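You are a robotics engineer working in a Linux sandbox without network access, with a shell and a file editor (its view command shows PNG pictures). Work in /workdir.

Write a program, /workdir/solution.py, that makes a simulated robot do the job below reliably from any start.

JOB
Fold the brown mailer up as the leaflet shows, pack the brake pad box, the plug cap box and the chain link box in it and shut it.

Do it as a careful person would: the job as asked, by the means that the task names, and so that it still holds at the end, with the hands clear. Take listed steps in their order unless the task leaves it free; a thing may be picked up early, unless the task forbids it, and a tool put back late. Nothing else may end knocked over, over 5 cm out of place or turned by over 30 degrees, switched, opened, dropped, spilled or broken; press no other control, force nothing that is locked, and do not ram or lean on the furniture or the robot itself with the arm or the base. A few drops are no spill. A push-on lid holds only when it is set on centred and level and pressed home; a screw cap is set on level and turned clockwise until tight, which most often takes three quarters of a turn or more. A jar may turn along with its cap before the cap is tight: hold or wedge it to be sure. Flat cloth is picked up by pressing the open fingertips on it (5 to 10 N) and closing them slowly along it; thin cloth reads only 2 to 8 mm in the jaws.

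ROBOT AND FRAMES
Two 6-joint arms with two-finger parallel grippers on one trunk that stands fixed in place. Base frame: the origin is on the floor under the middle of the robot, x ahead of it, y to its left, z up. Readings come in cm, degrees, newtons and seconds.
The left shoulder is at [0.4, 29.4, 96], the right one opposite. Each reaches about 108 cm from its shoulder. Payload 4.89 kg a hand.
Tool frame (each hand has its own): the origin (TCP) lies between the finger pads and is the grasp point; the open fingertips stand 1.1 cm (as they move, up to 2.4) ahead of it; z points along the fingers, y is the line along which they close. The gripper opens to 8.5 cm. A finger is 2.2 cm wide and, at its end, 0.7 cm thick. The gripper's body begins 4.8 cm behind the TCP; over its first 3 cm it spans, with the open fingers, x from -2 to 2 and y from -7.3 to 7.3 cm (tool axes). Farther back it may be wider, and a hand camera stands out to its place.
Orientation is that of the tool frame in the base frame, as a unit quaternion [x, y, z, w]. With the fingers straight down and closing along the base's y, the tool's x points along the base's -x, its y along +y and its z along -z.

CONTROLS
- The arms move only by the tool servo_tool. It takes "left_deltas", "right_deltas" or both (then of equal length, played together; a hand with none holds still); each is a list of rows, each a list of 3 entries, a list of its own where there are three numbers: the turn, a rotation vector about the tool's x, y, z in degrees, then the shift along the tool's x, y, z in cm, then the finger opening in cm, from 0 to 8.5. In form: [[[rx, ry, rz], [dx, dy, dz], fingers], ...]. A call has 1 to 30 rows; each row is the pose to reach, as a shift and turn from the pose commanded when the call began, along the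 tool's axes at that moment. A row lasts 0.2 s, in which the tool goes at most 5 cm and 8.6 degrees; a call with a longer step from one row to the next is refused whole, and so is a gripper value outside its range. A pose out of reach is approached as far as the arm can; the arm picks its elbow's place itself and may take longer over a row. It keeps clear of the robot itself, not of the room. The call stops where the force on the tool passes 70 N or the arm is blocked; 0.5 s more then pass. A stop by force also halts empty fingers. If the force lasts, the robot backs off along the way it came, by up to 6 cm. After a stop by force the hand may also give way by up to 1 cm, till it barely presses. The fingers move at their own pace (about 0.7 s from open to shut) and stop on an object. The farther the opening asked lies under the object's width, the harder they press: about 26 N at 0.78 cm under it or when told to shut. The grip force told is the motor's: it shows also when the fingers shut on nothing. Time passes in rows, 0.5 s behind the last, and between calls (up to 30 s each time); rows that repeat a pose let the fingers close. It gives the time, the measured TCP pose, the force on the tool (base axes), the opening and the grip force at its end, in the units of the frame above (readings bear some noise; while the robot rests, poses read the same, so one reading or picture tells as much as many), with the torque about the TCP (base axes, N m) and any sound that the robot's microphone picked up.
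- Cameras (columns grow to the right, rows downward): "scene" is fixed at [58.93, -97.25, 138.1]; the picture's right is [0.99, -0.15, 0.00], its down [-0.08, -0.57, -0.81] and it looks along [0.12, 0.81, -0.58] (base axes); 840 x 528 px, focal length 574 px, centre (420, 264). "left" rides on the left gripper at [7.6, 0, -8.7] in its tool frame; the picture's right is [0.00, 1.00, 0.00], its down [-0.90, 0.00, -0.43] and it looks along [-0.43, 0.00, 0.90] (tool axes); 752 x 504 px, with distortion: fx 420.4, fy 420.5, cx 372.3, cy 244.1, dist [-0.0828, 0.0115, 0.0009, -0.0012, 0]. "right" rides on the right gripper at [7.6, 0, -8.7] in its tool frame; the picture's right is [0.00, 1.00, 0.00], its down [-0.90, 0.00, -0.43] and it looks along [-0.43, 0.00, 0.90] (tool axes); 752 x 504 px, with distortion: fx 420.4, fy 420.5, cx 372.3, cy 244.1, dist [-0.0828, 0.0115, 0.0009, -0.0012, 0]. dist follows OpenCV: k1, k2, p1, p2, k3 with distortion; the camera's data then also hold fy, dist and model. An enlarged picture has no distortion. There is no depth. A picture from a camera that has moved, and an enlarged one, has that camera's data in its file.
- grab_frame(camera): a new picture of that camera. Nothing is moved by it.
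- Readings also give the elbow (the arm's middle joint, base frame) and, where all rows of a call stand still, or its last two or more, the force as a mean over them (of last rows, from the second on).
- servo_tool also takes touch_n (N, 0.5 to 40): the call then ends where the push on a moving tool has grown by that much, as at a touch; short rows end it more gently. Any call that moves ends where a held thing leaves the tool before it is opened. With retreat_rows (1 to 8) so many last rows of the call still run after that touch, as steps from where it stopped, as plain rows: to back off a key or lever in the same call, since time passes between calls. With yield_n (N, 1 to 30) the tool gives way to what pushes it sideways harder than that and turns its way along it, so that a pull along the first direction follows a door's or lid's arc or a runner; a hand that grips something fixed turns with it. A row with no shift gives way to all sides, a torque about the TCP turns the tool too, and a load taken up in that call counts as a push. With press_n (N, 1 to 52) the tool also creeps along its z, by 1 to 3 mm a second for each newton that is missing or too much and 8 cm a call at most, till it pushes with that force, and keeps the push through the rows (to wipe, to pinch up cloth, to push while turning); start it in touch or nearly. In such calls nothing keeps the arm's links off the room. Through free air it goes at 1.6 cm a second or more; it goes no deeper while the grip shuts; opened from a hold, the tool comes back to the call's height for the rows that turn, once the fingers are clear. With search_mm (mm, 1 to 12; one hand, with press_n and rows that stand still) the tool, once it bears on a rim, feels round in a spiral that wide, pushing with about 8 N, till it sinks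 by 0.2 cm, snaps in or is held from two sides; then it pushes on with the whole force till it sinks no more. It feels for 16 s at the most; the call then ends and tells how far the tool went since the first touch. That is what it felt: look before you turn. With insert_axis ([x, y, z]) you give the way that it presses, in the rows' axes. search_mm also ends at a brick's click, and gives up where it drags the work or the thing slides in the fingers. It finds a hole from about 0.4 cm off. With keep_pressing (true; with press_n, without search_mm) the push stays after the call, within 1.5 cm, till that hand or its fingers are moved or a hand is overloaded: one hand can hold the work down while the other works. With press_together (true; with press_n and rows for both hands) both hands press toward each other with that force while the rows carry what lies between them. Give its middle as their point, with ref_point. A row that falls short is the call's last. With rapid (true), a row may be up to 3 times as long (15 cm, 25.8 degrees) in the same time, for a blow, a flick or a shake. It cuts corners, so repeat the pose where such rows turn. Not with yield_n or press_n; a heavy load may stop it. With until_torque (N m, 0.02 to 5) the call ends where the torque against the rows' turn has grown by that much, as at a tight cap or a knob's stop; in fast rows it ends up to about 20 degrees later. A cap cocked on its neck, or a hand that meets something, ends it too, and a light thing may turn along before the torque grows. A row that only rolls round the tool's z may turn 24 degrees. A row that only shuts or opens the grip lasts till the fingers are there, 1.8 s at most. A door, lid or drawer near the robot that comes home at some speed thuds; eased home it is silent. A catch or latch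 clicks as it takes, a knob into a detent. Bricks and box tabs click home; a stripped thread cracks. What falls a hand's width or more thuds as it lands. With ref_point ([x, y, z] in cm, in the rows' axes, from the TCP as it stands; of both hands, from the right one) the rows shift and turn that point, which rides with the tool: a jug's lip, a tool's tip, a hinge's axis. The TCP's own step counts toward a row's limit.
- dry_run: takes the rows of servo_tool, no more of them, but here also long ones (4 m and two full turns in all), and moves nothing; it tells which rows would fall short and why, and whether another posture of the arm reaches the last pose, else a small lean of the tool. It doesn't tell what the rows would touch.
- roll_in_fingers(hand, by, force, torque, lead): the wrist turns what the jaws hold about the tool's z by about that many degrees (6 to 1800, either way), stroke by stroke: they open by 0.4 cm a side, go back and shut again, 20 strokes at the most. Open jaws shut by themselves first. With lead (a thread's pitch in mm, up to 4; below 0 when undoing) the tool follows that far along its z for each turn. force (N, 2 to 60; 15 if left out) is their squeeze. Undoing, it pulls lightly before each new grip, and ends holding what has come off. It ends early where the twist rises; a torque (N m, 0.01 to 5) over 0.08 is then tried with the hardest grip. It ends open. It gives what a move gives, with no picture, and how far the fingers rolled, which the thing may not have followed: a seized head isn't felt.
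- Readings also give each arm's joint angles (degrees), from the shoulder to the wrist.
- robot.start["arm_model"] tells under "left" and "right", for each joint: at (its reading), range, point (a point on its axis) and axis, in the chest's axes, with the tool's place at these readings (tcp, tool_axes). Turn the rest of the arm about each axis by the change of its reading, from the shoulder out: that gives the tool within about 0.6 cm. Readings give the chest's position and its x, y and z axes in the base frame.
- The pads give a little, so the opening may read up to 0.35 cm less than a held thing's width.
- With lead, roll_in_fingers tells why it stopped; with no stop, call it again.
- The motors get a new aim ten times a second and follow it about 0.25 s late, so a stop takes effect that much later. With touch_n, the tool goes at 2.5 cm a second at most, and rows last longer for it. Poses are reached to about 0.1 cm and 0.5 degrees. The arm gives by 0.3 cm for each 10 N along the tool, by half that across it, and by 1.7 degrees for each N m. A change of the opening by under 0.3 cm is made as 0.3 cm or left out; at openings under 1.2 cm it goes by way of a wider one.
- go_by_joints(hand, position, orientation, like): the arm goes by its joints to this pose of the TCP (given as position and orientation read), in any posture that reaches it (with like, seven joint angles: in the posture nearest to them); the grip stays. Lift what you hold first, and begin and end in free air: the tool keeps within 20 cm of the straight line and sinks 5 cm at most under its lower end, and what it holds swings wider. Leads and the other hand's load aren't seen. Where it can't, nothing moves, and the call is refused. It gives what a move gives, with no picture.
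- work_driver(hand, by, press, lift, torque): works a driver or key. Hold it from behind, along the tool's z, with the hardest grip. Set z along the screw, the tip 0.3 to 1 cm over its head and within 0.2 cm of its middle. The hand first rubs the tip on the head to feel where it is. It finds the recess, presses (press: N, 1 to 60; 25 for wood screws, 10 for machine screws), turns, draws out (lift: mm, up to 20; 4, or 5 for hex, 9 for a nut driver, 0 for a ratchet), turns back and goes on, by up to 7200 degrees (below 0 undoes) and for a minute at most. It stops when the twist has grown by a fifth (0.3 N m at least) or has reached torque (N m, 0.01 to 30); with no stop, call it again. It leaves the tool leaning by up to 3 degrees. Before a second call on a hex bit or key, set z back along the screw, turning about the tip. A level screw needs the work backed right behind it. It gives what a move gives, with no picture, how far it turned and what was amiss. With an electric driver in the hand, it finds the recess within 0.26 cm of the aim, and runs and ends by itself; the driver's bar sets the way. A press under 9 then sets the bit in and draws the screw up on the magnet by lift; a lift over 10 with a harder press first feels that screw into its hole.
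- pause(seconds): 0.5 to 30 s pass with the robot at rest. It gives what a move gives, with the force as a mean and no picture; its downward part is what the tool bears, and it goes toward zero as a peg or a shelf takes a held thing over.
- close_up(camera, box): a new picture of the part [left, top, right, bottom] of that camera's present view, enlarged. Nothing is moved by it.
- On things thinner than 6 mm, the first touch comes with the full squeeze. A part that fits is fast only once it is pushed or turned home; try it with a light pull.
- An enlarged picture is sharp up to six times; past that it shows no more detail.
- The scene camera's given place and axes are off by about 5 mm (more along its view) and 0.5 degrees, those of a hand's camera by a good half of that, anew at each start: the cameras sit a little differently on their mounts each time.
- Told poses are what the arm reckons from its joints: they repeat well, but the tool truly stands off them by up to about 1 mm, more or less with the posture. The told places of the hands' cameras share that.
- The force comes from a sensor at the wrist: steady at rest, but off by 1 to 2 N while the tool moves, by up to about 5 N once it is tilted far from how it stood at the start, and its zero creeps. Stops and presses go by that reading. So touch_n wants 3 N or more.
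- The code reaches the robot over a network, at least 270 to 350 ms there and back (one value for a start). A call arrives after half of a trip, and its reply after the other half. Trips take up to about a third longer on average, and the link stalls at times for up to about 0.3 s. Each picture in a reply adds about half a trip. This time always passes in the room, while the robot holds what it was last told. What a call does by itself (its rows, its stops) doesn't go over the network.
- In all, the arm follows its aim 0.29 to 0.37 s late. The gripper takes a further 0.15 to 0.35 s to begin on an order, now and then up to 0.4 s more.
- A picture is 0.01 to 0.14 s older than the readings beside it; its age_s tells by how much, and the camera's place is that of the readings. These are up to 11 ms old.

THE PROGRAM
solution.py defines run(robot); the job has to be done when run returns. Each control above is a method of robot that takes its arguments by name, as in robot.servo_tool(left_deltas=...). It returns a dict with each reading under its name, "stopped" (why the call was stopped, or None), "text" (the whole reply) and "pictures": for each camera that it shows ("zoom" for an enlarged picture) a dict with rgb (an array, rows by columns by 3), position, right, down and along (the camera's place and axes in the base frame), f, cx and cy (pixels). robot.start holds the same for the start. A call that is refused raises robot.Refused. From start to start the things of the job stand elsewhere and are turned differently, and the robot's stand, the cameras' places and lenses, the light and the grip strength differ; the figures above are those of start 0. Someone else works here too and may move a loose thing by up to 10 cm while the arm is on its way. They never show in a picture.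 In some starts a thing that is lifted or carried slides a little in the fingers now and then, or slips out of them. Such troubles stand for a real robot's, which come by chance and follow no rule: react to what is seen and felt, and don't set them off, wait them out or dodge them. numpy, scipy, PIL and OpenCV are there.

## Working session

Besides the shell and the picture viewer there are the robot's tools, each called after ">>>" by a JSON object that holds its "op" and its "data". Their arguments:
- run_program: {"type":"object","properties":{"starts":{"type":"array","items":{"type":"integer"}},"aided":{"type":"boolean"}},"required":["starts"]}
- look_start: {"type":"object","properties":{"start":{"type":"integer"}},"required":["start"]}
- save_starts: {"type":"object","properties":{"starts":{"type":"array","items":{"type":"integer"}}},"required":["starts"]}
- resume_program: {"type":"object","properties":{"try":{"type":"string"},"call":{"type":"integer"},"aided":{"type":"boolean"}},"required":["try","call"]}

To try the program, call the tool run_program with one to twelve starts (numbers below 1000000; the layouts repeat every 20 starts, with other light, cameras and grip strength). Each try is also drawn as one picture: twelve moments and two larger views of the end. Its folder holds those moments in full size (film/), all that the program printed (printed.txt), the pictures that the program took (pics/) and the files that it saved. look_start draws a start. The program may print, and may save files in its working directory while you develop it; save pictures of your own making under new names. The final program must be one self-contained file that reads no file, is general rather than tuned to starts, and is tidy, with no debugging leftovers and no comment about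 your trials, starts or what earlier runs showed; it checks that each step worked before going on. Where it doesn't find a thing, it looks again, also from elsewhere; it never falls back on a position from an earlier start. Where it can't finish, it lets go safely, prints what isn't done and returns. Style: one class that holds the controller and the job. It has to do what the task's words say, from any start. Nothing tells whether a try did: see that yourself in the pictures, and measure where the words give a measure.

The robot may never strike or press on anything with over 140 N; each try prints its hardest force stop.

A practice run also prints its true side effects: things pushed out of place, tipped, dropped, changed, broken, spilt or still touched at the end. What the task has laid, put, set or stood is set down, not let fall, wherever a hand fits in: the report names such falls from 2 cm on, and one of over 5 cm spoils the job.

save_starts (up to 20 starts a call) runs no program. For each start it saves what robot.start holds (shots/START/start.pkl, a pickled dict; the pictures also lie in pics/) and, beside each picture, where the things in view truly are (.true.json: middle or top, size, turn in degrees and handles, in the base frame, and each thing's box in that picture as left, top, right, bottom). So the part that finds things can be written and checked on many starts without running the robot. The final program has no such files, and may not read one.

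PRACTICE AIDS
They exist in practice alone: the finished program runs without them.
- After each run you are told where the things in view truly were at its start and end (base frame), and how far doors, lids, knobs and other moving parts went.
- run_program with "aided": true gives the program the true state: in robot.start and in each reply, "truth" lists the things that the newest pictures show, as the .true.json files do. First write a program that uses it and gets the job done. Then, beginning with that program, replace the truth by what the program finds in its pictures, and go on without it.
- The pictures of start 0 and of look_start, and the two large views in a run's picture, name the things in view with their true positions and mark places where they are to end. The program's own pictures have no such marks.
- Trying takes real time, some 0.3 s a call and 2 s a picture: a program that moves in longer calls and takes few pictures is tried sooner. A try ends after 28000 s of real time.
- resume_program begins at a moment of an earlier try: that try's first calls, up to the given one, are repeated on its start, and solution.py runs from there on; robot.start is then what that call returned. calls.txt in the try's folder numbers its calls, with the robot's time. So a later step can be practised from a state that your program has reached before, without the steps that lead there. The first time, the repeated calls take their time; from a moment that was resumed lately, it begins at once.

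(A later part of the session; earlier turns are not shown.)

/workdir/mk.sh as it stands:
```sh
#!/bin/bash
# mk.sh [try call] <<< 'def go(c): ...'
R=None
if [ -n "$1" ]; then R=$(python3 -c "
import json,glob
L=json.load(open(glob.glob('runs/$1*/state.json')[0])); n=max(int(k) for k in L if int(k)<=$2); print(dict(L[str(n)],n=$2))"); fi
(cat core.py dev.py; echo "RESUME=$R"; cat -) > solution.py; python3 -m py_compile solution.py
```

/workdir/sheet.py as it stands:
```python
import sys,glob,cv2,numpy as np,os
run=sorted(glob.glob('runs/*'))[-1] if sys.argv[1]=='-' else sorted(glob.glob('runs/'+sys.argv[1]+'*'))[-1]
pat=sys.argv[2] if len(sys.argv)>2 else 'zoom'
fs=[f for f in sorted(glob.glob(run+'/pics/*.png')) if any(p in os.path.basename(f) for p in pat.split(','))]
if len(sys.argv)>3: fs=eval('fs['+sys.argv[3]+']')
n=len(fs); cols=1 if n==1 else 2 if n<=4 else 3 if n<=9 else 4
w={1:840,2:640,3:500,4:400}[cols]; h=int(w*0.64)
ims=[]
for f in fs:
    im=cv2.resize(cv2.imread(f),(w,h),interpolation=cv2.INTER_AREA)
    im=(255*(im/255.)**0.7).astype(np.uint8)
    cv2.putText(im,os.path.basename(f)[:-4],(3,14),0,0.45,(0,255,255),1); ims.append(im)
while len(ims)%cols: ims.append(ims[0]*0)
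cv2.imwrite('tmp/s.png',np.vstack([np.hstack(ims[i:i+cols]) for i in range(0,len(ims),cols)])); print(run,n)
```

```bash
cd /workdir && ls && wc -l core.py dev.py mk.sh tl.py sheet.py && cat core.py
```

```text
__pycache__
core.py
dev.py
lib.py
lib0.py
mk.sh
pics
runs
sheet.py
shots
solution.py
start0
tl.py
tmp
  393 core.py
   83 dev.py
    7 mk.sh
   25 tl.py
   14 sheet.py
  522 total
import re

import cv2
import numpy as np
from scipy.spatial.transform import Rotation

HANDS = ("left", "right")
SIDE = {"left": -1, "right": 1}
X, Y, Z = np.eye(3)
CARD = 0.3  # thickness of the card, cm
GIVE = 0.045  # how far the arm gives under a press, cm per N
SHOULDER = {"left": np.array([6.0, 42, 96]), "right": np.array([6.0, -42, 96])}
HALF_OUTLINE = [(1, -12.1), (9, -12.1), (9, -11.9), (11.7, -11.75), (14.15, -10.35), (14.15, -5.8), (15.84, -5.78),
                (16.51, -5.35), (22.7, -5.05), (22.9, -3), (22.7, -1.5), (22.7, 1.5), (22.9, 3), (22.7, 5.05),
                (16.51, 5.35), (15.84, 5.78), (14.15, 5.8), (14.15, 10.35), (11.7, 11.75), (9, 11.9), (8.4, 12.3),
                (10, 12.9), (12, 14.5), (13.75, 17), (13.75, 20.4), (8.3, 22.4), (8.19, 23.14), (7.7, 23.14),
                (7.7, 26.5), (7, 28.2), (5.3, 28.9)]
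OUTLINE = np.array([(x, y, 0) for x, y in HALF_OUTLINE] + [(-x, y, 0) for x, y in HALF_OUTLINE[::-1]])
CORNER = np.array([14.15, 5.78, 0])  # inside corner between an ear and a side flap
PIVOT = np.array([0, 8.4, 0])  # middle of the flat blank, from the middle of its base


def unit(v):
    v = np.asarray(v, float)
    return v / np.linalg.norm(v)


def turn(axis, degrees):
    return Rotation.from_rotvec(unit(axis) * np.radians(degrees)).as_matrix()


def cos(degrees):
    return np.cos(np.radians(degrees))


def sin(degrees):
    return np.sin(np.radians(degrees))


def wrap(degrees, period=360.0):
    return (degrees + period / 2) % period - period / 2


def lean(towards, degrees):
    """Direction from the fingertips to the wrist, so many degrees off the vertical."""
    return unit(towards) * sin(degrees) + Z * cos(degrees)


def tool(back, camera):
    """Tool axes with the wrist along `back` and the hand camera on the side `camera`."""
    z = -unit(back)
    x = unit(np.asarray(camera, float) - z * np.dot(camera, z))
    return np.column_stack([x, np.cross(z, x), z])


def tip_ahead(opening):
    """How far the fingertips stand ahead of the TCP."""
    return np.sqrt(5.715 ** 2 - (opening / 2 - 0.54) ** 2) - 3.29


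def tip_extent(R, direction, opening=0.0):
    """How far the fingers' ends stand out from the middle of the tips in that direction."""
    x, y, z = R.T @ direction
    half = opening / 2
    return 1.1 * abs(x) + max((half + 0.65) * abs(y), (half + 1.25) * abs(y) - 0.7 * z)


class Packer:
    def __init__(self, robot):
        self.robot = robot
        self.state = robot.start
        self.aim = {h: self.pose(h) for h in HANDS}
        self.sent = dict(self.aim)
        self.grip = {h: float(np.clip(round(self.state[h + "_opening"], 1), 0, 8.5)) for h in HANDS}
        self.table_z = 74.0
        self.edge = None
        self.origin = self.axes = None

    # ---- controller
    def pose(self, hand):
        return (np.array(self.state[hand + "_position"], float),
                Rotation.from_quat(self.state[hand + "_orientation"]).as_matrix())

    def force(self, hand):
        return np.array(self.state[hand + "_wrist_force"], float)

    def call(self, control, **arguments):
        self.state = getattr(self.robot, control)(**arguments)
        return self.state

    def rows(self, paths, speed, spin):
        """Cut {hand: [(tcp, axes, opening), ...]} into rows that the hands play together."""
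        rows = {h: [] for h in paths}
        last = {h: (*self.aim[h], self.grip[h]) for h in paths}
        for i in range(max(map(len, paths.values()))):
            legs, count = {}, 1
            for h, path in paths.items():
                p0, R0, g0 = last[h]
                p, R, g = path[min(i, len(path) - 1)]
                last[h] = (p, R, g0 if g is None else g)
                rotation = Rotation.from_matrix(R0.T @ R).as_rotvec()
                legs[h] = (p0, R0, p - p0, rotation, last[h][2])
                seconds = max(np.linalg.norm(p - p0) / speed, np.degrees(np.linalg.norm(rotation)) / spin)
                count = max(count, int(np.ceil(seconds / 0.2 - 1e-6)))
            for h, (p0, R0, shift, rotation, g) in legs.items():
                rows[h] += [(p0 + shift * k, R0 @ Rotation.from_rotvec(rotation * k).as_matrix(), g)
                            for k in np.arange(1, count + 1) / count]
        return rows

    def move(self, paths, speed=20.0, spin=40.0, **options):
        """Play the paths; tells why the move was stopped, or None. A hand without a path keeps its aim."""
        rows = self.rows(paths, speed, spin)
        while any(rows.values()):
            count = min(30, max(map(len, rows.values())))
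            batch = {h: rows[h][:count] if h in rows else [(*self.aim[h], self.grip[h])] * count
                     for h in HANDS if h in rows or self.sent[h] is not self.aim[h]}
            deltas = {}
            for h in batch:
                p0, R0 = self.sent[h]
                deltas[h + "_deltas"] = [[Rotation.from_matrix(R0.T @ R).as_rotvec(degrees=True).tolist(),
                                          (R0.T @ (p - p0)).tolist(), float(g)] for p, R, g in batch[h]]
            reply = self.call("servo_tool", **deltas, **options)
            if reply["stopped"]:
                self.sent = {h: self.pose(h) for h in HANDS}
                if "left the tool" not in reply["text"]:
                    self.aim.update({h: self.sent[h] for h in rows})
                    return reply["stopped"]
                count = max(1, int(re.search(r"stopped in row (\d+)", reply["text"])[1]) - 1)
            for h in batch:
                p, R, self.grip[h] = batch[h][count - 1]
                self.aim[h] = (p, R)
                if not reply["stopped"]:
                    self.sent[h] = self.aim[h]
            rows = {h: rows[h][count:] for h in rows}
        return None

    def insist(self, hand, limit=1.6):
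        """Make up for what the arm gives, till the tool stands where it was aimed."""
        goal, R = self.aim[hand]
        for _ in range(3):
            short = goal - self.pose(hand)[0]
            extra = self.aim[hand][0] - goal + 1.3 * short
            if np.linalg.norm(short) < 0.12 or np.linalg.norm(self.aim[hand][0] - goal) > limit - 0.05:
                break
            self.move({hand: [(goal + extra * min(1, limit / np.linalg.norm(extra)), R, None)]}, speed=2)

    def shift(self, hand, by, opening=None, **options):
        p, R = self.aim[hand]
        return self.move({hand: [(p + by, R, opening)]}, **options)

    def rest_pose(self, hand):
        side = 1 if hand == "left" else -1
        return np.array([self.edge - 4, side * 42.0, self.table_z + 32]), tool(Z, -X), None

    def rest(self, *hands):
        paths = {}
        for h in hands:
            p, R = self.aim[h]
            high = np.array([p[0], p[1], max(p[2], self.table_z + 26)])
            paths[h] = [(high, R, None), self.rest_pose(h)]
        self.move(paths)

    def approach(self, paths, height=26.0, **options):
        """Go from above to the start of each hand's path, and along it."""
        full = {}
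        for h, path in paths.items():
            (p0, R0), (p, R, g) = self.aim[h], path[0]
            z = max(p[2], self.table_z + height)
            full[h] = [(np.array([*p0[:2], max(p0[2], z)]), R0, None), (np.array([*p[:2], z]), R, g)] + path
        return self.move(full, **options)

    # ---- mailer frame
    def place(self, x, y, yaw):
        self.origin, self.yaw, self.axes = np.array([x, y, self.table_z]), yaw, turn(Z, yaw)

    def at(self, tip, R, opening=0.0):
        """The pose with the middle of the fingertips at `tip`, given in the mailer's frame."""
        return (self.origin + self.axes @ (np.asarray(tip, float) - R[:, 2] * tip_ahead(opening)),
                self.axes @ R, opening)

    def on_card(self, spot, R, opening, above):
        """The pose with the fingertips that far above the flat card."""
        return self.at([*spot, CARD + above + tip_extent(R, -Z, opening)], R, opening)

    def hold(self, hand, spot, R, opening=0.0, force=25.0):
        """Press the card down on the table at `spot`; the aim allows for the way the arm gives."""
        self.approach({hand: [self.on_card(spot, R, opening, 0.8)]})
        p, R, g = self.on_card(spot, R, opening, 0)
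        outward = unit((p - SHOULDER[hand]) * [1, 1, 0])
        self.move({hand: [(p, R, g), (p - (Z + 0.22 * outward) * force * GIVE, R, g)]}, speed=3)

    def release(self, *hands):
        self.move({h: [(self.pose(h)[0], self.aim[h][1], None), (self.pose(h)[0] + Z * 1.5, self.aim[h][1], None)]
                   for h in hands}, speed=4)

    def shove(self, corners, route):
        """Set a fingertip into an inside corner of the flat blank on each side, and take it along the route."""
        middle = turn(Z, route[len(route) // 2][2])
        tools = {h: tool(Z, max((X, -X, Y, -Y), key=lambda v: middle @ v @ (SHOULDER[h] - self.origin))) for h in HANDS}

        def cage(h, gap, height):
            R, corner = tools[h], corners[h]
            return self.at(corner + np.sign(corner) * (gap + np.abs(R) @ [1.1, 0.65, 0]) + Z * height, R)

        self.approach({h: [cage(h, 1.0, 1.5)] for h in HANDS}, height=12)
        self.move({h: [cage(h, 1.0, -0.06), cage(h, 0.1, -0.06)] for h in HANDS}, speed=2)
        paths = {h: [] for h in HANDS}
        for pose in route:
            self.place(*pose)
            for h in HANDS:
                paths[h].append(cage(h, 0.1, -0.06))
        self.move(paths, speed=3.5)
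        self.move({h: [cage(h, 0.5, 0.2), cage(h, 0.5, 2)] for h in HANDS}, speed=4)

    def rolling_route(self, y):
        """Poses that turn the lid away from the robot while little of the blank overhangs the edge."""
        def reach(yaw):
            return -(OUTLINE @ turn(Z, yaw).T)[:, 0].min()

        change = wrap(-90 - self.yaw)
        overhang = self.edge + reach(self.yaw) - self.origin[0]
        y0 = (self.origin + self.axes @ PIVOT)[1]
        count = int(max(abs(change) / 2, abs(y - y0) / 0.6, abs(overhang - 3) / 0.3)) + 1
        route = []
        for k in np.arange(1, count + 1) / count:
            yaw = self.yaw + change * k
            out = overhang + (max(3, overhang) - overhang) * min(1, k * count * 0.6 / max(abs(3 - overhang), 0.1))
            route.append((self.edge + reach(yaw) - out, y0 + (y - y0) * k - (turn(Z, yaw) @ PIVOT)[1], yaw))
        return route

    def bring_to_edge(self):
        route = self.rolling_route(0.0)
        corner = max((CORNER * [i, j, 0] for i in (-1, 1) for j in (-1, 1)),
                     key=lambda c: (turn(Z, route[len(route) // 2][2]) @ c)[1])
        self.shove({"left": corner, "right": -corner}, route)
        self.shove({"left": CORNER * [-1, 1, 0], "right": CORNER}, [(self.edge + 2, self.origin[1], -90)])

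    def fold_path(self, hinge, flat, rise, keys, step=6.0):
        """Fingertip poses that push a flap round its crease.

        keys: rows of (angle, radius, offset, back, camera), blended in between."""
        angles = [k[0] for k in keys]
        path = []
        for a in np.linspace(angles[0], angles[-1], int(abs(angles[-1] - angles[0]) / step) + 2):
            radius, offset, back, camera = (
                np.array([np.interp(a, angles, v) for v in np.array([k[i] for k in keys], float).reshape(len(keys), -1).T])
                for i in (1, 2, 3, 4))
            R = tool(back, camera)
            along, normal = flat * cos(a) + rise * sin(a), rise * cos(a) - flat * sin(a)
            tip = hinge + offset + along * radius - normal * (CARD / 2 + tip_extent(R, normal))
            path.append(self.at(tip, R))
        return path

    # ---- the job
    def tip_blank(self, hand, degrees):
        """Rock the held blank over the table's edge."""
        p, R = self.aim[hand]
        pivot = np.array([self.edge, p[1], self.table_z])
        swings = [turn(-Y, degrees * k) for k in np.linspace(0, 1, 7)[1:]]
        self.move({hand: [(pivot + S @ (p - pivot), S @ R, None) for S in swings]})

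    def raise_back_wall(self):
        hinge, side = np.array([0, 5.65, CARD / 2]), lean(X, 55)
        self.hold("left", [-3, -2], tool(Z, -X), 5.0, force=22)
        self.tip_blank("left", 15)
        path = self.fold_path(hinge, Y, Z, [(12, 20, 5.5 * X, side, Z), (85, 20, 5.5 * X, side, Z)])
        p, R, g = path[0]
        self.approach({"right": [(p + self.axes @ X * 8, R, g), path[0]]})
        self.tip_blank("left", -15)
        self.move({"right": path + path[:3:-1]})

    def crease_back_wall(self):
        hinge, side, upright = np.array([0, 5.65, CARD / 2]), lean(X, 55), lean(X + Y, 18)
        self.release("left")
        self.hold("left", [-19.5, 1.8], tool(lean(-X, 12), -X), 5.0, force=30)
        path = self.fold_path(hinge, Y, Z, [(35, 20, 5.5 * X, side, Z), (108, 20, 5.5 * X, side, Z),
                                            (120, 13, 4 * X, lean(X + 0.7 * Y, 40), -X),
                                            (132, 5.3, 0 * X, upright, -X), (155, 5.3, 0 * X, upright, -X)], step=4)
        self.move({"right": path})
        self.insist("right")
        self.move({"right": path[:9:-1]})
        self.shift("right", self.axes @ X * 18)
        self.release("left")

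    def fold_front_wall(self):
        hinge, low, upright = np.array([5, -5.65, CARD / 2]), lean(-Y, 45), lean(X * 0.7 - Y, 25)
        self.hold("left", [-6.5, 2], tool(lean(-Y, 8), -Y), 8.5, force=30)
        path = self.fold_path(hinge, -Y, Z, [(-15, 5.3, 0 * X, low, -Y), (70, 5.3, 0 * X, low, -Y),
                                             (120, 5.3, 0 * X, upright, -Y), (154, 5.3, 0 * X, upright, -Y)])
        p, R, g = path[0]
        self.rest("right")
        self.approach({"right": [(p + self.axes @ [6, -7, 0], R, g), (p - self.axes @ Y * 5, R, g)]}, height=15)
        self.move({"right": path}, speed=8)
        self.insist("right")
        self.move({"right": path[:13:-1]}, speed=10)
        self.shift("right", self.axes @ [5, -5, 8])

    def fold_ear(self, hand, end):
        """end: -1 for the ear of the front wall, 1 for that of the back wall."""
        out = X * SIDE[hand]
        hinge = out * 8.99 + Y * end * 5.65 + Z * 1.1
        first, last = lean(out, 52), lean(out - 0.2 * Y, 52)
        path = self.fold_path(hinge, out, -Y * end, [(-65, 5.0, 0 * X, first, -Y), (0, 4.0, 0 * X, first, -Y),
                                                     (90, 3.8, 0 * X, last, -Y), (174, 4.2, 0 * X, last, -Y)], step=9)
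        p, R, g = path[0]
        self.approach({hand: [(p + self.axes @ out * 7, R, g), path[0]]}, height=12)
        self.move({hand: path}, speed=6)
        self.move({hand: path[:14:-1]}, speed=8)
        self.shift(hand, self.axes @ (out * 8 + Z * 2))

    def right_wall(self, hand, end):
        """Nudge the front or back wall upright; its crease holds it there."""
        out = X * SIDE[hand]
        hinge, back = out * 7 + Y * end * 5.65 + Z * CARD / 2, lean(out + 0.15 * end * Y, 55)
        path = self.fold_path(hinge, Y * end, Z, [(50, 4.0, 0 * X, back, -Y), (92, 3.8, 0 * X, back, -Y)])
        p, R, g = path[0]
        self.approach({hand: [(p + self.axes @ out * 11, R, g), path[0]]}, height=8)
        self.move({hand: path + path[::-1]}, speed=6)
        self.shift(hand, self.axes @ out * 11)

    def raise_side_wall(self, hand):
        out = X * SIDE[hand]
        hinge, low = out * 9.33 + Z * CARD / 2, lean(-Y, 45)
        path = self.fold_path(hinge, out, Z, [(-17, 11, -3.6 * Y, low, -Y), (15, 11, -3.6 * Y, low, -Y),
                                              (55, 11, -3 * Y, lean(out - Y, 45), -Y), (88, 11.2, -0.8 * Y, lean(out, 5), -Y)])
        p, R, g = path[0]
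        self.approach({hand: [(p - self.axes @ Y * 6, R, g)]}, height=12)
        self.move({hand: path}, speed=10)

    def curl(self, hinge, flat, rise, R, radius, gap, depth, start=0.0):
        """One finger pushes a flap over square; then the jaws slide on, the other finger backing the panel."""
        nose = 1.1 * abs(R[:, 0] @ flat)
        path = []
        for a in np.linspace(start, 84, 13):
            clear = CARD / 2 + max(0, 0.6 * cos(a) - 0.7 * sin(a)) + nose * sin(a)
            corner = flat * (radius * cos(a) + clear * sin(a)) + rise * (radius * sin(a) - clear * cos(a))
            path.append(self.at(hinge + corner - rise * (0.65 + gap / 2), R, gap))
        return path + [self.at(hinge - flat * d + rise * (gap / 2 - behind), R, gap)
                       for behind, d in ((0.57, 0.7), (0.22, 1.7), (0.22, depth))]

    def squeeze(self, hand, seat, rise, thickness, last):
        """Shut the jaws by steps while the backing finger stays at `seat`."""
        R = self.axes.T @ self.aim[hand][1]
        steps = [*np.arange(self.grip[hand] - 0.5, thickness, -0.45)]
        path = [self.at(seat + rise * g / 2, R, g) for g in steps for _ in range(2)]
        p, R, _ = self.at(seat + rise * thickness / 2, R, thickness)
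        self.move({hand: path + [(p, R, last)] * 8})

    def roll_side_wall(self, hand):
        out = X * SIDE[hand]
        hinge = out * 9.33 - 0.8 * Y + 6.66 * Z
        path = self.curl(hinge, Z, -out, tool(Z, -Y), 4.5, 4.5, 4.85)
        self.move({hand: path[:1] * 4 + path}, speed=5)
        self.squeeze(hand, hinge + out * 0.18 - Z * 4.85, -out, 1.0, 0.6)
        self.shift(hand, -Z * 0.9, speed=1.5)

    def move_box_in(self):
        self.move({h: [(self.pose(h)[0] + Z * 0.1, self.aim[h][1], None)] for h in HANDS}, speed=2)
        self.move({h: [(self.aim[h][0] + X * 9, self.aim[h][1], None)] for h in HANDS}, speed=5)
        self.place(self.origin[0] + 9, self.origin[1], self.yaw)
        self.let_go(*HANDS)

    def let_go(self, *hands, opening=2.2):
        self.move({h: [(*self.aim[h], opening)] * 4 + [(self.aim[h][0] - self.aim[h][1][:, 2] * 8, self.aim[h][1], None)]
                   for h in hands}, speed=10)

    def pinch_side_wall(self, hand):
        spot, R = X * SIDE[hand] * 9 - Y * 2.5, tool(Z, -Y)
        self.approach({hand: [self.at(spot + Z * 9, R, 3.0), self.at(spot + Z * 3, R, 3.0)]}, height=20)
        self.move({hand: [self.at(spot + Z * 3, R, 1.0)[:2] + (0,)] * 6})

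    def fold_wing(self, hand):
        out = X * SIDE[hand]
        hinge = out * 8.19 + Y * 5.9 + Z * 12.2
        path = self.curl(hinge, out, -Y, tool(lean(out, 60), Z), 4.0, 3.6, 3.0, start=-12)
        p, R, g = path[0]
        self.approach({hand: [(p + self.axes @ (out * 7 - Y * 0), R, g), path[0]]}, height=16)
        self.move({hand: path}, speed=5)
        self.show('plunge',hand); self.ang()
        self.squeeze(hand, hinge - out * 3.0 + Y * 0.18, -Y, 0.5, 0)
        self.show('sq',hand); self.ang()

    def leave_wing(self, hand):
        out = self.axes @ X * SIDE[hand]
        p, R = self.aim[hand]
        p = p - self.axes @ Y * 2 - R[:, 2] * 0.0
        self.move({hand: [(*self.aim[hand], 2.0)] * 4 + [(p, R, 5.0)] * 4 + [(p + out * 10, R, None)]}, speed=5)

    def fold_tuck(self, hand):
        hinge = Y * 5.9 + Z * 17.6
        path = self.curl(hinge, Z, -Y, tool(Z, X * SIDE[hand]), 4.3, 3.9, 1.75, start=-12)
        self.approach({hand: path[:1]}, height=30)
        self.move({hand: path}, speed=5)
```

```bash
cd /workdir && cat dev.py mk.sh tl.py sheet.py && ls runs | tail -8 && tail -40 runs/024_start9/printed.txt
```

```text
np.set_printoptions(precision=2, suppress=True, linewidth=200)
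SHORT = {'front wall':'F','back wall':'B','lid':'Lid','tuck flap':'Tuck'}
for s_,n_ in (('left','l'),('right','r')):
    for a_,b_ in (('front ear','FE'),('back ear','BE'),('outer wall','O'),('wall top','T'),('inner wall','I'),('lid wing','W')):
        SHORT[s_+' '+a_]=n_+b_
class Dev(Packer):
    def truth(self, cams=('scene',)):
        T={}
        for cam in cams:
            r=self.robot.grab_frame(camera=cam)
            if cam=='scene': self.scene_=r['pictures']['scene']
            for t in r['truth']: T[t['name'].replace('brown mailer ','')]=t
        self.T=T; return T
    def true_pose(self,T):
        t=T['brown mailer']; a=t['yaw']
        if 'left outer wall' in T and 'right outer wall' in T:
            v=np.array(T['right outer wall']['pivot'])-T['left outer wall']['pivot']; a=np.degrees(np.arctan2(v[1],v[0]))
        return t['centre'][0],t['centre'][1],a
    def cheat(self,cams=('scene',)):
        T=self.truth(cams); p=self.true_pose(T); self.report('cheat',T); self.place(*p)
    def report(self,tag,T):
        s=' '.join(f"{SHORT[n]}={t['now']:.0f}" for n,t in sorted(T.items()) if 'now' in t and abs(t['now'])>1.5)
        d=''
        if 'brown mailer' in T:
            p=self.true_pose(T); d=f"pose {np.array(p)} tilt {T['brown mailer']['tilt']}"
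            if self.origin is not None: d+=f" off {(self.axes.T@(np.array([p[0],p[1],74])-self.origin))[:2]} {wrap(p[2]-self.yaw):.1f}"
        print(f'  [{tag}] #{self.n}',s,d)
    def ang(self,tag='',cams=('scene',)): self.report(tag,self.truth(cams))
    def show(self,tag,*hs):
        A=self.axes if self.axes is not None else np.eye(3)
        print(tag,f'#{self.n}',*[f"| {h[0]} tip{A.T@(self.pose(h)[0]+self.pose(h)[1][:,2]*tip_ahead(min(8.5,self.state[h+'_opening']))-self.origin)} e{A.T@(self.pose(h)[0]-self.aim[h][0])} F{(A.T@self.force(h)).round(1)} g{self.state[h+'_opening']}" for h in hs or HANDS])
    def call(self,control,**a):
        r=super().call(control,**a)
        for l in r['text'].split('\n'):
            if ':' not in l or not any(l.startswith(k) for k in ('left','right','time_s','chest')):
                l=l.replace('went as was asked','')
                if 'left the tool' not in l and 'as was asked' not in l and 'stops so far' not in l and l.strip() and 'press_n' not in a: print('   >>',self.n,l[:170])
        if 'sound' in r['text'].lower() or 'click' in r['text']: print('   SND',self.n,[l[:150] for l in r['text'].split('\n') if 'sound' in l.lower() or 'click' in l],r.get('sound'))
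        return r
    def trace(self,zoom=None,half=110,hands=()):
        mv=self.move
        def m(paths,*a,**k):
            r=mv(paths,*a,**k); self.show('m',*hands)
            if zoom is not None: self.zoom(zoom,half)
            return r
        self.move=m
    def zoom(self,p,half=70):
        P=self.scene_ if hasattr(self,'scene_') else self.robot.grab_frame(camera='scene')['pictures']['scene']; self.scene_=P
        d=self.origin+self.axes@np.array(p,float)-P['position']; u=P['cx']+P['f']*(d@P['right'])/(d@P['along']); v=P['cy']+P['f']*(d@P['down'])/(d@P['along'])
        u=np.clip(u,half*1.6,840-half*1.6); v=np.clip(v,half,528-half)
        r=self.robot.close_up(camera='scene',box=[int(u-half*1.59),int(v-half),int(u+half*1.59),int(v+half)])
        self.report('zoom',{t['name'].replace('brown mailer ',''):t for t in r['truth']})
    @property
    def n(self): return self.robot.n
class Counted:
    def __init__(s,r,n=0): s.r=r; s.n=n; s.start=r.start; s.Refused=r.Refused
    def __getattr__(s,k):
        f=getattr(s.r,k)
        def g(**a):
            s.n+=1; return f(**a)
        return g
import json, traceback
LOG={}
def snap(c):
    f=lambda d:{h:[d[h][0].tolist(),d[h][1].tolist()] for h in HANDS}
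    LOG[c.n]=dict(aim=f(c.aim),sent=f(c.sent),grip=dict(c.grip),edge=c.edge,pose=None if c.origin is None else [*c.origin[:2],c.yaw],same={h:c.aim[h] is c.sent[h] for h in HANDS})
_mv=Packer.move
def _move(self,*a,**k):
    r=_mv(self,*a,**k); snap(self); return r
Packer.move=_move
def run(robot):
    c=Dev(Counted(robot,RESUME['n'] if RESUME else 0))
    if RESUME:
        g=lambda d:{h:(np.array(d[h][0]),np.array(d[h][1])) for h in HANDS}
        c.aim,c.sent,c.grip,c.edge=g(RESUME['aim']),g(RESUME['sent']),RESUME['grip'],RESUME['edge']
        for h in HANDS:
            if RESUME['same'][h]: c.sent[h]=c.aim[h]
        if RESUME['pose']: c.place(*RESUME['pose'])
        snap(c)
    try: go(c)
    except Exception: print(traceback.format_exc()[-700:])
    json.dump(LOG,open('state.json','w'))
#!/bin/bash
# mk.sh [try call] <<< 'def go(c): ...'
R=None
if [ -n "$1" ]; then R=$(python3 -c "
import json,glob
L=json.load(open(glob.glob('runs/$1*/state.json')[0])); n=max(int(k) for k in L if int(k)<=$2); print(dict(L[str(n)],n=$2))"); fi
(cat core.py dev.py; echo "RESUME=$R"; cat -) > solution.py; python3 -m py_compile solution.py
import numpy as np, cv2, json, pickle, glob
def loadpic(f):
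    c=json.load(open(f.replace('.png','.json'))); c={k:(np.array(v) if isinstance(v,list) else v) for k,v in c.items()}
    c['rgb']=cv2.imread(f)[:,:,::-1].copy(); return c
def project(c,P):
    d=np.asarray(P,float)-c['position']; z=d@c['along']; z=np.where(z>1e-3,z,1e-3); x=d@c['right']/z; y=d@c['down']/z
    if c.get('dist') is not None:
        k1,k2,p1,p2,k3=c['dist']; r2=np.minimum(x*x+y*y,3); f=1+k1*r2+k2*r2*r2+k3*r2**3
        x,y=x*f+2*p1*x*y+p2*(r2+2*x*x), y*f+p1*(r2+2*y*y)+2*p2*x*y
    return np.stack([c['cx']+c['f']*x,c['cy']+c.get('fy',c['f'])*y],-1)
def ortho(c,o,yaw,z,xr,yr,s):
    X,Y=np.meshgrid(np.arange(xr[0],xr[1],1/s),np.arange(yr[1],yr[0],-1/s))
    a=np.radians(yaw); P=np.stack([o[0]+X*np.cos(a)-Y*np.sin(a),o[1]+X*np.sin(a)+Y*np.cos(a),X*0+z],-1)
    uv=project(c,P).astype(np.float32)
    return cv2.remap(c['rgb'],uv[...,0],uv[...,1],cv2.INTER_CUBIC)
def grid(im,xr,yr,s,step=2):
    im=im.copy(); ov=im.copy()
    for x in range(int(np.ceil(xr[0])),int(xr[1])+1):
        if x%step==0:
            u=int(round((x-xr[0])*s)); cv2.line(ov,(u,0),(u,im.shape[0]),(255,255,255),1); cv2.putText(im,str(x),(u+2,12),0,0.4,(255,255,0),1)
    for y in range(int(np.ceil(yr[0])),int(yr[1])+1):
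        if y%step==0:
            v=int(round((yr[1]-y)*s)); cv2.line(ov,(0,v),(im.shape[1],v),(255,255,255),1); cv2.putText(im,str(y),(2,v-2),0,0.4,(255,255,0),1)
    return cv2.addWeighted(im,0.75,ov,0.25,0)
def save(f,im): cv2.imwrite(f,im[:,:,::-1])
import sys,glob,cv2,numpy as np,os
run=sorted(glob.glob('runs/*'))[-1] if sys.argv[1]=='-' else sorted(glob.glob('runs/'+sys.argv[1]+'*'))[-1]
pat=sys.argv[2] if len(sys.argv)>2 else 'zoom'
fs=[f for f in sorted(glob.glob(run+'/pics/*.png')) if any(p in os.path.basename(f) for p in pat.split(','))]
if len(sys.argv)>3: fs=eval('fs['+sys.argv[3]+']')
n=len(fs); cols=1 if n==1 else 2 if n<=4 else 3 if n<=9 else 4
w={1:840,2:640,3:500,4:400}[cols]; h=int(w*0.64)
ims=[]
for f in fs:
    im=cv2.resize(cv2.imread(f),(w,h),interpolation=cv2.INTER_AREA)
    im=(255*(im/255.)**0.7).astype(np.uint8)
    cv2.putText(im,os.path.basename(f)[:-4],(3,14),0,0.45,(0,255,255),1); ims.append(im)
while len(ims)%cols: ims.append(ims[0]*0)
cv2.imwrite('tmp/s.png',np.vstack([np.hstack(ims[i:i+cols]) for i in range(0,len(ims),cols)])); print(run,n)
017_start9
018_start9
019_start9
020_start9
021_start9
022_start9
023_start9
024_start9
  [cheat] #104 F=89 lFE=90 lI=98 lO=90 lT=81 rBE=90 rFE=90 rI=98 rO=90 rT=81 pose [ 74.1    0.3  -89.38] tilt 0 off [0.  0.1] 0.6
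pinch #106 | r tip[ 8.99 -2.54  2.93] e[-0.01 -0.03 -0.07] F[-0.2 -1.  -0.2] g0.96
plunge #108 | l tip[-5.26  4.27 12.28] e[-0.07 -0.05  0.08] F[-3.   0.7  1.6] g3.64
  [] #109 F=89 lI=98 lW=139 lO=90 lT=81 rBE=90 rFE=90 rI=99 rO=90 rT=82 pose [ 74.1    0.4  -89.38] tilt 1 off [-0.1  0. ] 0.0
sq #110 | l tip[-5.22  5.7  12.3 ] e[-0.04 -0.12  0.1 ] F[-0.4 -1.4  1.4] g0.81
  [] #111 F=89 lI=98 lW=172 lT=81 rBE=90 rFE=90 rI=99 rO=90 rT=82 pose [ 74.1   0.4 -89. ] tilt 0 off [-0.1  0. ] 0.4
  [zoom] #112 F=89 lI=98 lW=172 lT=81 rBE=90 rFE=90 rI=99 rO=90 rT=82 pose [ 74.1   0.4 -89. ] tilt 0 off [-0.1  0. ] 0.4
plunge #116 | r tip[ 5.3   4.29 12.27] e[ 0.1  -0.04  0.07] F[ 2.4  1.4 -1.3] g3.72
  [] #117 lI=98 lW=172 lO=90 lT=81 rBE=90 rI=98 rW=134 rO=90 rT=82 pose [ 74.2    0.5  -89.39] tilt 0 off [-0.2  0.1] -0.0
sq #118 | r tip[ 5.2   5.77 12.23] e[ 0.02 -0.06  0.03] F[ 0.6  0.1 -1.2] g0.75
  [] #119 lI=98 lW=172 lO=90 lT=81 rBE=90 rI=98 rW=172 rO=90 rT=82 pose [ 74.2    0.4  -89.69] tilt 0 off [-0.1  0.1] -0.3
  [zoom] #121 B=90 lI=98 lW=172 lO=90 lT=81 rBE=90 rW=82 rO=90 rT=82 pose [ 74.6    0.   -86.31] tilt 0 off [0.31 0.5 ] 3.1
tuck #123 | l tip[-5.2   5.8  12.28] e[-0.01 -0.04  0.08] F[-1.1  0.6  1.9] g0.75 | r tip[10.96 12.33 22.15] e[12.35  7.17  5.49] F[-0.1 -0.4 -1.1] g3.96
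  [zoom] #124 B=90 F=90 lFE=90 lI=98 lW=172 lO=90 lT=81 rW=82 rT=82 pose [ 74.6   0.  -86. ] tilt 0 off [0.31 0.5 ] 3.4
  [zoom] #126 B=90 lFE=90 lI=98 lW=104 lO=90 lT=81 rBE=90 rW=82 rT=82 pose [ 74.9  -0.7 -87. ] tilt 0 off [1.01 0.79] 2.4
```

```bash
cd /workdir && tail -25 solution.py; cat runs/024_start9/calls.txt | tail -30; ls runs/024_start9 runs/024_start9/pics | head -60; python3 sheet.py 024 zoom
```

```text
_mv=Packer.move
def _move(self,*a,**k):
    r=_mv(self,*a,**k); snap(self); return r
Packer.move=_move
def run(robot):
    c=Dev(Counted(robot,RESUME['n'] if RESUME else 0))
    if RESUME:
        g=lambda d:{h:(np.array(d[h][0]),np.array(d[h][1])) for h in HANDS}
        c.aim,c.sent,c.grip,c.edge=g(RESUME['aim']),g(RESUME['sent']),RESUME['grip'],RESUME['edge']
        for h in HANDS:
            if RESUME['same'][h]: c.sent[h]=c.aim[h]
        if RESUME['pose']: c.place(*RESUME['pose'])
        snap(c)
    try: go(c)
    except Exception: print(traceback.format_exc()[-700:])
    json.dump(LOG,open('state.json','w'))
RESUME={'aim': {'left': [[64.2, 9.3, 77.31995840615323], [[-1.0, -2.220446049250313e-16, 0.0], [-2.220446049250313e-16, 1.0, 0.0], [0.0, 0.0, -1.0]]], 'right': [[64.2, -8.7, 77.31995840615323], [[-1.0, -2.220446049250313e-16, 0.0], [-2.220446049250313e-16, 1.0, 0.0], [0.0, 0.0, -1.0]]]}, 'sent': {'left': [[64.2, 9.3, 77.31995840615323], [[-1.0, -2.220446049250313e-16, 0.0], [-2.220446049250313e-16, 1.0, 0.0], [0.0, 0.0, -1.0]]], 'right': [[64.2, -8.7, 77.31995840615323], [[-1.0, -2.220446049250313e-16, 0.0], [-2.220446049250313e-16, 1.0, 0.0], [0.0, 0.0, -1.0]]]}, 'grip': {'left': 0, 'right': 0.6}, 'edge': 63.0, 'pose': [65.0, 0.3, -90], 'same': {'left': True, 'right': True}, 'n': 100}
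def go(c):
    c.move_box_in(); c.cheat()
    c.pinch_side_wall('right'); c.show('pinch','right')
    c.fold_wing('left'); c.zoom([0,3,10],70)
    c.let_go('right'); c.shift('right',c.axes@X*12)
    c.fold_wing('right'); c.leave_wing('right'); c.zoom([0,3,10],70)
    c.fold_tuck('right'); c.show('tuck'); c.zoom([0,3,10],70)
    c.leave_wing('left'); c.zoom([0,3,10],70)
97 289.1 s grab_frame
98 289.6 s grab_frame
99 290.2 s grab_frame
100 292.7 s servo_tool
101 295.1 s servo_tool
102 297.9 s servo_tool
103 301.4 s servo_tool
104 301.8 s grab_frame
105 304.8 s servo_tool
106 307.6 s servo_tool
107 312.5 s servo_tool
108 317.4 s servo_tool
109 317.7 s grab_frame
110 322.9 s servo_tool
111 323.3 s grab_frame
112 323.9 s close_up
113 327.1 s servo_tool
114 328.8 s servo_tool
115 333.4 s servo_tool
116 338.3 s servo_tool
117 338.6 s grab_frame
118 343.9 s servo_tool
119 344.2 s grab_frame
120 349.9 s servo_tool
121 350.3 s close_up
122 354.3 s servo_tool
123 358.9 s servo_tool
124 359.3 s close_up
125 364.7 s servo_tool
126 365.1 s close_up
runs/024_start9:
calls.txt
film
film.png
pics
printed.txt
solution.py
state.json

runs/024_start9/pics:
140_scene.json
140_scene.png
145_scene.json
145_scene.png
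147_scene.json
147_scene.png
148_zoom.json
148_zoom.png
153_scene.json
153_scene.png
155_scene.json
155_scene.png
157_zoom.json
157_zoom.png
160_zoom.json
160_zoom.png
163_zoom.json
163_zoom.png
runs/024_start9 4
```

View /workdir/tmp/s.png

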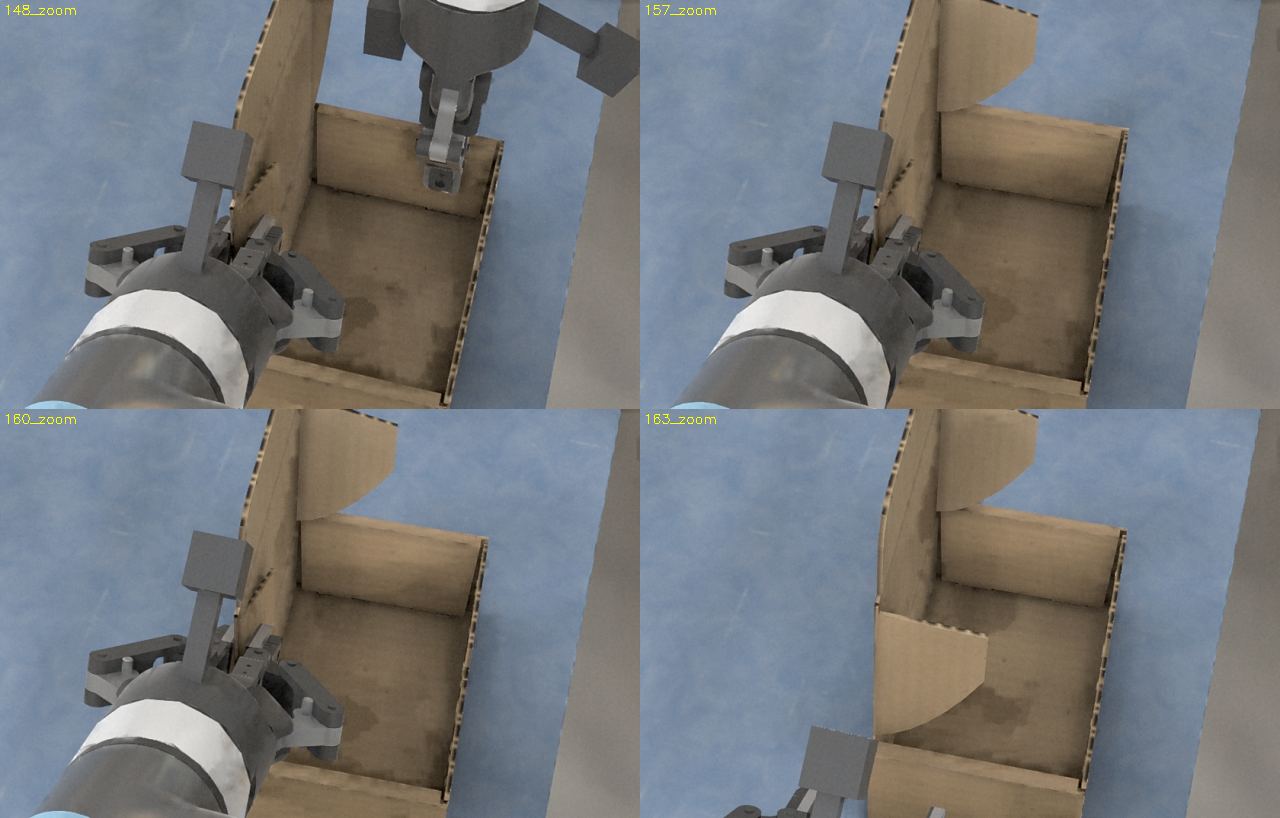

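```bash
cd /workdir && ls tmp | head -80; cat shots/9/pics/*scene*.true.json | python3 -c "
import json,sys
T=json.load(sys.stdin)
T=T if isinstance(T,list) else T.get('things',T)
for t in T: print(json.dumps(t)[:330])
"
```

```text
leaf.png
m0.png
m1.png
o.png
s.png
{"name": "brown mailer", "centre": [72.3, -11.1, 74.1], "size": [18.6, 11.3, 0.3], "yaw": -89.0, "tilt": 0, "foot_top_z": [74.0, 74.3], "box": [447, 253, 526, 343]}
{"name": "brake pad box", "centre": [83.0, 23.7, 74.8], "size": [8.8, 5.2, 1.7], "yaw": 144.0, "tilt": 0, "foot_top_z": [74.0, 75.7], "box": [338, 418, 403, 489]}
{"name": "brown mailer inside", "top": [72.7, -11.1, 74.3], "size": [14.2, 8.6], "yaw": -89.0}
{"name": "plug cap box", "centre": [98.9, -36.7, 74.8], "size": [7.6, 2.8, 1.7], "yaw": 36.0, "tilt": 0, "foot_top_z": [74.0, 75.7], "box": [374, 169, 411, 190]}
{"name": "chain link box", "centre": [69.7, -45.1, 74.8], "size": [5.0, 4.0, 1.6], "yaw": 106.0, "tilt": 0, "foot_top_z": [74.0, 75.6], "box": [522, 170, 544, 190]}
{"name": "brown mailer left inner wall", "centre": [72.2, 8.7, 74.1], "handles": [[72.2, 11.1, 74.1]], "moves": "turns", "axis": [1.0, 0.01, 0.0], "pivot": [72.2, 5.5, 74.1], "now": 0.0, "shut_open": [90.0, 0.0], "box": [430, 362, 503, 411]}
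{"name": "brown mailer left wall top", "centre": [72.2, 5.1, 74.1], "moves": "turns", "axis": [1.0, 0.01, 0.0], "pivot": [72.2, 4.8, 74.1], "now": 0.0, "shut_open": [90.0, 0.0], "box": [438, 359, 504, 377]}
{"name": "brown mailer left front ear", "centre": [63.5, 0.4, 74.1], "handles": [[63.9, 2.3, 74.1]], "moves": "turns", "axis": [1.0, 0.01, 0.0], "pivot": [63.3, -2.1, 74.1], "now": -0.0, "shut_open": [90.0, 0.0], "box": [510, 341, 548, 373]}
{"name": "brown mailer left outer wall", "centre": [72.2, 1.5, 74.1], "moves": "turns", "axis": [1.0, 0.01, 0.0], "pivot": [72.3, -1.7, 74.1], "now": -0.0, "shut_open": [90.0, 0.0], "box": [437, 328, 512, 375]}
{"name": "brown mailer left back ear", "centre": [81.0, 0.5, 74.1], "handles": [[80.6, 2.5, 74.1]], "moves": "turns", "axis": [1.0, 0.01, 0.0], "pivot": [81.2, -2.0, 74.1], "now": 0.0, "shut_open": [90.0, 0.0], "box": [409, 318, 445, 350]}
{"name": "brown mailer front wall", "centre": [63.5, -11.1, 74.1], "moves": "turns", "axis": [-0.01, 1.0, 0.0], "pivot": [66.7, -11.1, 74.1], "now": -0.0, "shut_open": [90.0, 0.0], "box": [512, 267, 553, 346]}
{"name": "brown mailer right inner wall", "centre": [72.5, -30.8, 74.1], "handles": [[72.5, -33.2, 74.1]], "moves": "turns", "axis": [-1.0, -0.01, 0.0], "pivot": [72.5, -27.6, 74.1], "now": 0.0, "shut_open": [90.0, 0.0], "box": [479, 208, 535, 236]}
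{"name": "brown mailer right wall top", "centre": [72.5, -27.2, 74.1], "moves": "turns", "axis": [-1.0, -0.01, 0.0], "pivot": [72.5, -26.9, 74.1], "now": 0.0, "shut_open": [90.0, 0.0], "box": [478, 228, 519, 238]}
{"name": "brown mailer left lid wing", "centre": [89.9, -0.3, 74.1], "handles": [[91.0, 2.1, 74.1]], "moves": "turns", "axis": [1.0, 0.01, 0.0], "pivot": [89.8, -2.7, 74.1], "now": 0.0, "shut_open": [90.0, 0.0], "box": [357, 303, 411, 334]}
{"name": "brown mailer back wall", "centre": [81.3, -11.0, 74.1], "moves": "turns", "axis": [0.01, -1.0, 0.0], "pivot": [78.0, -11.0, 74.1], "now": -0.0, "shut_open": [90.0, 0.0], "box": [411, 247, 469, 327]}
{"name": "brown mailer right front ear", "centre": [63.7, -22.6, 74.1], "handles": [[64.1, -24.6, 74.1]], "moves": "turns", "axis": [-1.0, -0.01, 0.0], "pivot": [63.4, -20.1, 74.1], "now": -0.0, "shut_open": [90.0, 0.0]}
```

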